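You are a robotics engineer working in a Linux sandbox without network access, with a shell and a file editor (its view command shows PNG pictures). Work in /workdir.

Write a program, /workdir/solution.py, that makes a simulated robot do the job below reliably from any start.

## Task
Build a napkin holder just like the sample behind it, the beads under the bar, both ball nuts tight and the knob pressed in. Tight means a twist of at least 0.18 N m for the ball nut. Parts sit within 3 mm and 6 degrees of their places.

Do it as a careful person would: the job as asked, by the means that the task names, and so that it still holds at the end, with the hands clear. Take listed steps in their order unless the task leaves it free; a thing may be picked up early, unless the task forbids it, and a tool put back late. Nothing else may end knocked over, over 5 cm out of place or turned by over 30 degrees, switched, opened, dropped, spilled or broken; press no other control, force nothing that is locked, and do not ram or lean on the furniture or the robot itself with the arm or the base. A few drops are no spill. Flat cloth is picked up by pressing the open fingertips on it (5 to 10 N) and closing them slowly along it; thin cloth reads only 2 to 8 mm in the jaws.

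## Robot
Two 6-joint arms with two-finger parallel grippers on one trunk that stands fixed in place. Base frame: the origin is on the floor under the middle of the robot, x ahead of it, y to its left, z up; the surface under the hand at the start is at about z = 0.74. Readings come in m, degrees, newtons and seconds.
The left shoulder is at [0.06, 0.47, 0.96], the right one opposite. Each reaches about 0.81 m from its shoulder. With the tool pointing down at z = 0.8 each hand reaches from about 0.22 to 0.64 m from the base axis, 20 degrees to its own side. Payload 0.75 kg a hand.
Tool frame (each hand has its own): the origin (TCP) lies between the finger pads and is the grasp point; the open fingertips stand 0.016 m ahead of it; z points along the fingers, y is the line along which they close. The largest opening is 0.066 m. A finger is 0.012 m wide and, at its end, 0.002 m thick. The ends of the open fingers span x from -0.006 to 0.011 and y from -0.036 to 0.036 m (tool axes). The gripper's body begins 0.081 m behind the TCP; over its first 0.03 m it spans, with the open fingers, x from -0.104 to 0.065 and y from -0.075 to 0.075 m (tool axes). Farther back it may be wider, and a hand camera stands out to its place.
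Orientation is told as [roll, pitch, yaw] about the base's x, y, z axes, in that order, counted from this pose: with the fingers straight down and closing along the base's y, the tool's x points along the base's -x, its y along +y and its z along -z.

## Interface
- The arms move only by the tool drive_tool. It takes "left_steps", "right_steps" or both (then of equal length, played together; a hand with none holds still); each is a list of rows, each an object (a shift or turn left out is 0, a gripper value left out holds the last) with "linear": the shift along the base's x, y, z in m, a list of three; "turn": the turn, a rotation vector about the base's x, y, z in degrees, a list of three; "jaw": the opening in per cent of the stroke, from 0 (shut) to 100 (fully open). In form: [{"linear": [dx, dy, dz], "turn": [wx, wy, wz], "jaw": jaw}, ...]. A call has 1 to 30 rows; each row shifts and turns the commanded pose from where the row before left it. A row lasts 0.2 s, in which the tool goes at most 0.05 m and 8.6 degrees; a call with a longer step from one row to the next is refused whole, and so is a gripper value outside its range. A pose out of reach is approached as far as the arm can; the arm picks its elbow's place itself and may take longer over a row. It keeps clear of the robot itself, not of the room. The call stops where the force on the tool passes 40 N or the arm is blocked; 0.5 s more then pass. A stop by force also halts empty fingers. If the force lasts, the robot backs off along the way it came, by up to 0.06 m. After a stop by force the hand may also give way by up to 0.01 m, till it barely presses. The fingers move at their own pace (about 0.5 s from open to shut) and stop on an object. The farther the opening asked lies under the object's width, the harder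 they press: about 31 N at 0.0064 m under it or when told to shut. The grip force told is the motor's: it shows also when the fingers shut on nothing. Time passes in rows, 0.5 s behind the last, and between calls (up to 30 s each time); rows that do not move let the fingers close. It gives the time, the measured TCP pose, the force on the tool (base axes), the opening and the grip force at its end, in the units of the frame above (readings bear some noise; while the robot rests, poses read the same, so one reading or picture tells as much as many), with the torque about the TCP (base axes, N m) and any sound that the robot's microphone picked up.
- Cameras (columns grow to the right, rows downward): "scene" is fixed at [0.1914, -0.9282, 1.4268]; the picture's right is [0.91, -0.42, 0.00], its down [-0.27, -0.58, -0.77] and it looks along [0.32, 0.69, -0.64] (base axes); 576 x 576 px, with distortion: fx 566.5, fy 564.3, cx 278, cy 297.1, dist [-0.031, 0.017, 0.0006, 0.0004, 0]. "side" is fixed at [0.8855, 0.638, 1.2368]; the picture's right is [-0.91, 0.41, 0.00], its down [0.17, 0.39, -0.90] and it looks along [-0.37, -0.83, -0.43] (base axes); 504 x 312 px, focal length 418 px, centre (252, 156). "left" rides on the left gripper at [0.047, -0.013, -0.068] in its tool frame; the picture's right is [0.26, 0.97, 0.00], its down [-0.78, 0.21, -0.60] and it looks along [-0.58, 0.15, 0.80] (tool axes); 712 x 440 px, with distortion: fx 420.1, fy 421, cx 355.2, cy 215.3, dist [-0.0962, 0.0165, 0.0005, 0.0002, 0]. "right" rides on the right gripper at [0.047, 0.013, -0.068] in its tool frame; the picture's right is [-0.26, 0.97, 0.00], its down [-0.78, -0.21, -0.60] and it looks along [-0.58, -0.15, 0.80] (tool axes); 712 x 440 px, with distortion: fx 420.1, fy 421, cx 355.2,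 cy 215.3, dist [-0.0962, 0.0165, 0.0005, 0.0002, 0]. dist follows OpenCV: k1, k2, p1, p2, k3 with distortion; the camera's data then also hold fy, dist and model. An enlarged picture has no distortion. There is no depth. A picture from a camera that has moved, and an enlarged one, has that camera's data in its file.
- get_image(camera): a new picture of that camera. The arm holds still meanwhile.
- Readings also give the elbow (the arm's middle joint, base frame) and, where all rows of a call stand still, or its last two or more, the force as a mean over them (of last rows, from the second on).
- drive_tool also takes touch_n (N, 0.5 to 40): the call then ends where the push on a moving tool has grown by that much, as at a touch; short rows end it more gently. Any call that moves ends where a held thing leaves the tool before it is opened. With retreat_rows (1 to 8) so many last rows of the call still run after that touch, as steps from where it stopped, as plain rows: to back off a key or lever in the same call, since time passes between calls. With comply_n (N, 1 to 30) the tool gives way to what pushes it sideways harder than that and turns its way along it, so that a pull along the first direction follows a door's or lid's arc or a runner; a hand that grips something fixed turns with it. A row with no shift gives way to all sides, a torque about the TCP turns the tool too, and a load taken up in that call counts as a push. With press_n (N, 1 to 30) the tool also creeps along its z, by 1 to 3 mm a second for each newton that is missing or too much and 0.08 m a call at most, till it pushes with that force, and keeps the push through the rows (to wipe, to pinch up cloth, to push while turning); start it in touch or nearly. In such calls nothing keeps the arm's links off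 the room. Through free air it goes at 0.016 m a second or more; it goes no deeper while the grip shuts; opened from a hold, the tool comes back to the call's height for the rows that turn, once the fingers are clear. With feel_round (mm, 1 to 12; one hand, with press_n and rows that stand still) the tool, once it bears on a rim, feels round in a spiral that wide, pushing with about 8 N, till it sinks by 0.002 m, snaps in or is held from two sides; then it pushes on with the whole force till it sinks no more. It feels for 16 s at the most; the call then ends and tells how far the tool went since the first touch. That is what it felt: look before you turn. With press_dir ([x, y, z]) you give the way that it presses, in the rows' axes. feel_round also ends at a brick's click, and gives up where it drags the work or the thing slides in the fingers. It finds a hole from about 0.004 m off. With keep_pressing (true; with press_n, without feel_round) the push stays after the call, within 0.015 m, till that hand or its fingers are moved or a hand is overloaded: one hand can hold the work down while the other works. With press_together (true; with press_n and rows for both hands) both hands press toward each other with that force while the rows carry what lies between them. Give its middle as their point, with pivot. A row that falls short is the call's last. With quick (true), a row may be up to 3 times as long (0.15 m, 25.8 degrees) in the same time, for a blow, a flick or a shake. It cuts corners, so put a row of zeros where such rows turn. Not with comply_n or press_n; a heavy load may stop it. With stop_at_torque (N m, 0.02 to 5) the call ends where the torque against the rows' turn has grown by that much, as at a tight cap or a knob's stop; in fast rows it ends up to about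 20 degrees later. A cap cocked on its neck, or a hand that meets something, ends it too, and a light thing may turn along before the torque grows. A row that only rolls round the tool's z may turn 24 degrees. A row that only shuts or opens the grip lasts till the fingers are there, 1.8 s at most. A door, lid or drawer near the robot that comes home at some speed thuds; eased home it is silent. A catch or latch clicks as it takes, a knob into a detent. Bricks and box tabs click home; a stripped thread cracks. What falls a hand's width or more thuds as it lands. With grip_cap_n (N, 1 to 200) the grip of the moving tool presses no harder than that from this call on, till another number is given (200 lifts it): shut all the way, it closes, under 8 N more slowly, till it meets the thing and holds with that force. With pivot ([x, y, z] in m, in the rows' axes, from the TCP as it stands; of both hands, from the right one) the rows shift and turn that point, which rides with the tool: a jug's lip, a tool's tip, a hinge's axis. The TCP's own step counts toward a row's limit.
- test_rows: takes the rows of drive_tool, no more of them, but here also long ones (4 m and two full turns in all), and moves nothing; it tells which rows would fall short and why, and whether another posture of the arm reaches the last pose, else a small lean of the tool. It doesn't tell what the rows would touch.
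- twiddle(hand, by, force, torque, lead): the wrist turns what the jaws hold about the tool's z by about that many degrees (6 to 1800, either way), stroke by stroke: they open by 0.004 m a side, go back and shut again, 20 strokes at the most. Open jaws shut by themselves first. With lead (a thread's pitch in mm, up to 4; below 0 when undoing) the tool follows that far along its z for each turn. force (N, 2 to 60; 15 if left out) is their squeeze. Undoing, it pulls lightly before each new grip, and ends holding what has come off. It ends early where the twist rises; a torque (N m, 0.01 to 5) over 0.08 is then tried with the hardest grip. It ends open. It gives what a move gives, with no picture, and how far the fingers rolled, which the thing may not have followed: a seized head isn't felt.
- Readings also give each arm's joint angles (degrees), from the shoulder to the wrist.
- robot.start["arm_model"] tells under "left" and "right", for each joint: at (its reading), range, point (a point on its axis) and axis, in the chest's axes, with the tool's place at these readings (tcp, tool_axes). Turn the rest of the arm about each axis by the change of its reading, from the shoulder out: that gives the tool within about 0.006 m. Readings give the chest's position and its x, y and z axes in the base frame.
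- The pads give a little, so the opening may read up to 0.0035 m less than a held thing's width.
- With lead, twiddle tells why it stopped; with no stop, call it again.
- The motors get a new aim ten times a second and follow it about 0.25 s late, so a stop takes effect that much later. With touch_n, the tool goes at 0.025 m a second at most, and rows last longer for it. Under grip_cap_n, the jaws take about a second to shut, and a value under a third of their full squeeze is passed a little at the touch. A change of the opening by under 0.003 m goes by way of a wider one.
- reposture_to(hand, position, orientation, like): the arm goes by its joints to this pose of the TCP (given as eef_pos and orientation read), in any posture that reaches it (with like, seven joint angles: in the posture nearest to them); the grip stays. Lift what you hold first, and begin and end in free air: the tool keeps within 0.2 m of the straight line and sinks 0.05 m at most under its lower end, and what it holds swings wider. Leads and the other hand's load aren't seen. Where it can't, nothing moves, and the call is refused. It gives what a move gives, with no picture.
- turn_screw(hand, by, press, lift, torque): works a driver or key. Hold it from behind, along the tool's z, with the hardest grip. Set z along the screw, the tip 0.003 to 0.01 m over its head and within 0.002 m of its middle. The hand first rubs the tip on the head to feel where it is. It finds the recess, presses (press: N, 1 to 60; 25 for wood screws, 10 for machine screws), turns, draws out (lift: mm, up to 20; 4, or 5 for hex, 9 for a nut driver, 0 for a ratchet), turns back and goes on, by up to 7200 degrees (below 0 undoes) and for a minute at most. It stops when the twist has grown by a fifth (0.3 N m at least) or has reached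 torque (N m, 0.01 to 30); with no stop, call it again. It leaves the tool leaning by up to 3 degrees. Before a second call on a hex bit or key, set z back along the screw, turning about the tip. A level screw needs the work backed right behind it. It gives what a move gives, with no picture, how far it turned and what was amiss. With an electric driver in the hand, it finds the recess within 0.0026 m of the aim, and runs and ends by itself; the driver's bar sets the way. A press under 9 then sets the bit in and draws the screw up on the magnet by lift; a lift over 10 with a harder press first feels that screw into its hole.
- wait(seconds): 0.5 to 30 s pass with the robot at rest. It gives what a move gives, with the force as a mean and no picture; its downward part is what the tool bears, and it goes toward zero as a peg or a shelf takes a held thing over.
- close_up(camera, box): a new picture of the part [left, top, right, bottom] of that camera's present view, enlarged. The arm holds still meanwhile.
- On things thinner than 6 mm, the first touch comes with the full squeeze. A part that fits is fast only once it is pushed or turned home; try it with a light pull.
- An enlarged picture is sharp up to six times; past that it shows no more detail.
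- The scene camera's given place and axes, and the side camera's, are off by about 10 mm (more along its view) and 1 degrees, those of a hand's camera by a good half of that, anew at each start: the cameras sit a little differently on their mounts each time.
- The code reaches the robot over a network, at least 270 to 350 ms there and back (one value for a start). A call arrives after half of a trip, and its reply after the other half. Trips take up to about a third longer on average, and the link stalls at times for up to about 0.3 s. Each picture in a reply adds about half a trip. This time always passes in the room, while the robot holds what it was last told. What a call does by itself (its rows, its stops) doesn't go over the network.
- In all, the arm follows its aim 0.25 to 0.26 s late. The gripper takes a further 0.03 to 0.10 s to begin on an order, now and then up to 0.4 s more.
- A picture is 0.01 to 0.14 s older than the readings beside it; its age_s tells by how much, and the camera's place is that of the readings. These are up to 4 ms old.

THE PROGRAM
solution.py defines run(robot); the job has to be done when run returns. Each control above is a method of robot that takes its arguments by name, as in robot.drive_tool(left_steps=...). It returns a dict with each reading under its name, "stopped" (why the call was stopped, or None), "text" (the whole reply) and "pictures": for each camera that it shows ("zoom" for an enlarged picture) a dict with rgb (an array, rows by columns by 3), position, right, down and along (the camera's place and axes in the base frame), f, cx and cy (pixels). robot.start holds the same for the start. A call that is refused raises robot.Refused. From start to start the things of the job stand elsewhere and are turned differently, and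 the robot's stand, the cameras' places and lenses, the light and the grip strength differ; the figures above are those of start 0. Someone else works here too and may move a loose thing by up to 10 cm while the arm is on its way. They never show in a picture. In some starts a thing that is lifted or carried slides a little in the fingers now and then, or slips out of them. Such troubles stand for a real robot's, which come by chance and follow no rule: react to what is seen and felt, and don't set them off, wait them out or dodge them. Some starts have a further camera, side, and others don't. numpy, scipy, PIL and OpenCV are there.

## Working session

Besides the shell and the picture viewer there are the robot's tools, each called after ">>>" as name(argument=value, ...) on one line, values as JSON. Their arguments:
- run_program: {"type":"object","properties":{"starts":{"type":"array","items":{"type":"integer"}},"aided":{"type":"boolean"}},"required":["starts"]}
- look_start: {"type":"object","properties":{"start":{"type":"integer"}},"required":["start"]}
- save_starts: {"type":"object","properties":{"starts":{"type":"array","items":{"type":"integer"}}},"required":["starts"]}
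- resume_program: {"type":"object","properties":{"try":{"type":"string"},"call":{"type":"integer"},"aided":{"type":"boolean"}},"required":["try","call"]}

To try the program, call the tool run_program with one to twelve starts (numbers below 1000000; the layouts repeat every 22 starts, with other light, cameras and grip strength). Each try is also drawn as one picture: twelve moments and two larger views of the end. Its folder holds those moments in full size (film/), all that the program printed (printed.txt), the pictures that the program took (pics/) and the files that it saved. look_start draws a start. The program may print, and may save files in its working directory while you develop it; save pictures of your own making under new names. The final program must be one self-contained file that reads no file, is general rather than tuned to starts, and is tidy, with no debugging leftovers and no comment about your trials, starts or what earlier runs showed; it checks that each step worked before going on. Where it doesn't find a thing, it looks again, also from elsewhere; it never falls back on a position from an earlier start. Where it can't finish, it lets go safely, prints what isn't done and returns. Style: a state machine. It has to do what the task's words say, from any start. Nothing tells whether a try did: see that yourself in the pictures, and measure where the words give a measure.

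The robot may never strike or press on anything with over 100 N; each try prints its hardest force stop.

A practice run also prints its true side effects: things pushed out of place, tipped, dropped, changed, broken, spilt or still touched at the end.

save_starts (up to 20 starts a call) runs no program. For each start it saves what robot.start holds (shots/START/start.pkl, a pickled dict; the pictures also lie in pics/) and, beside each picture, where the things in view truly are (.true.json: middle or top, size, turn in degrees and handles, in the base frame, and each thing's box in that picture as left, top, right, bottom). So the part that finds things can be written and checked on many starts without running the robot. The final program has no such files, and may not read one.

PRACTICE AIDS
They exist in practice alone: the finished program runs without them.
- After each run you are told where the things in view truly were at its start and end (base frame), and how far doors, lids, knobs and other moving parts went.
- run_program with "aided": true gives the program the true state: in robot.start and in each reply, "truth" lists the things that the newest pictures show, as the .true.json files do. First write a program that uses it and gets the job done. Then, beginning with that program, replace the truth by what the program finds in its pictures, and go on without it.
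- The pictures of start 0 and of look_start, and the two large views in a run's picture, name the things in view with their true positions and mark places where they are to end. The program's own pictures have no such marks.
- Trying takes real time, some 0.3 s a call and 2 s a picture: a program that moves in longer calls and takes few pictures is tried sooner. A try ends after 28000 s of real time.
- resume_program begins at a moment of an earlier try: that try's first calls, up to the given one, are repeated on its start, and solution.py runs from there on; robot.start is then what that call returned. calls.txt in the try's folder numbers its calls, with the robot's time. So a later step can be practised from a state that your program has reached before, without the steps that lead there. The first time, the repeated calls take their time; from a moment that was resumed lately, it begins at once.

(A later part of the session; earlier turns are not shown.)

View /workdir/view/e.png

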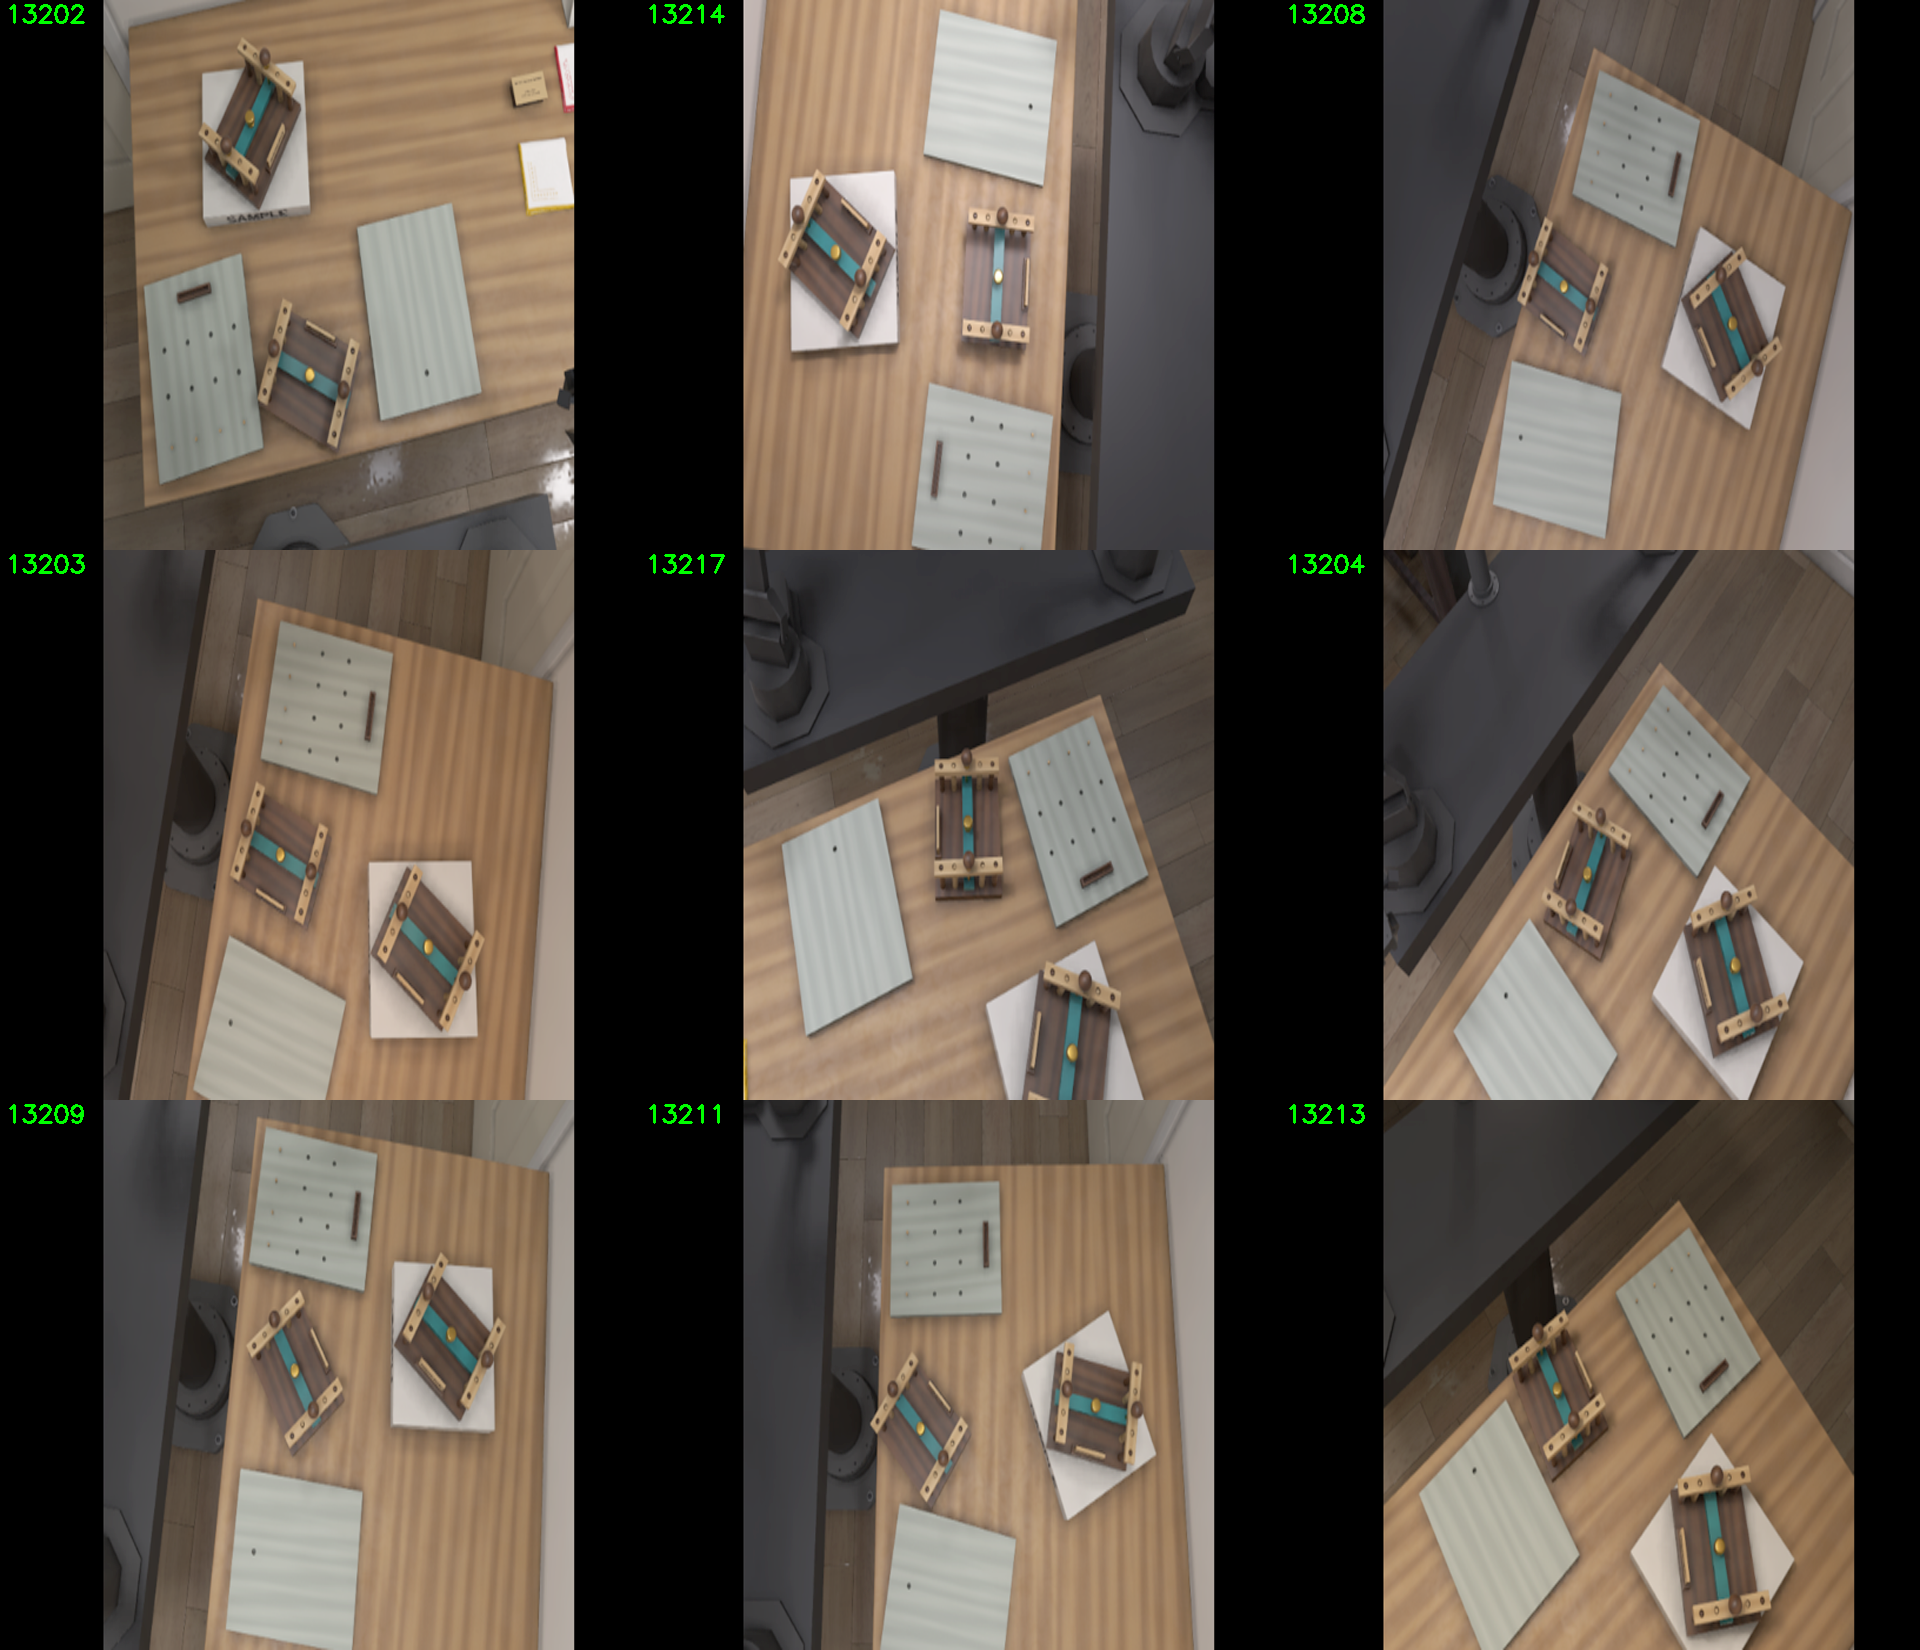

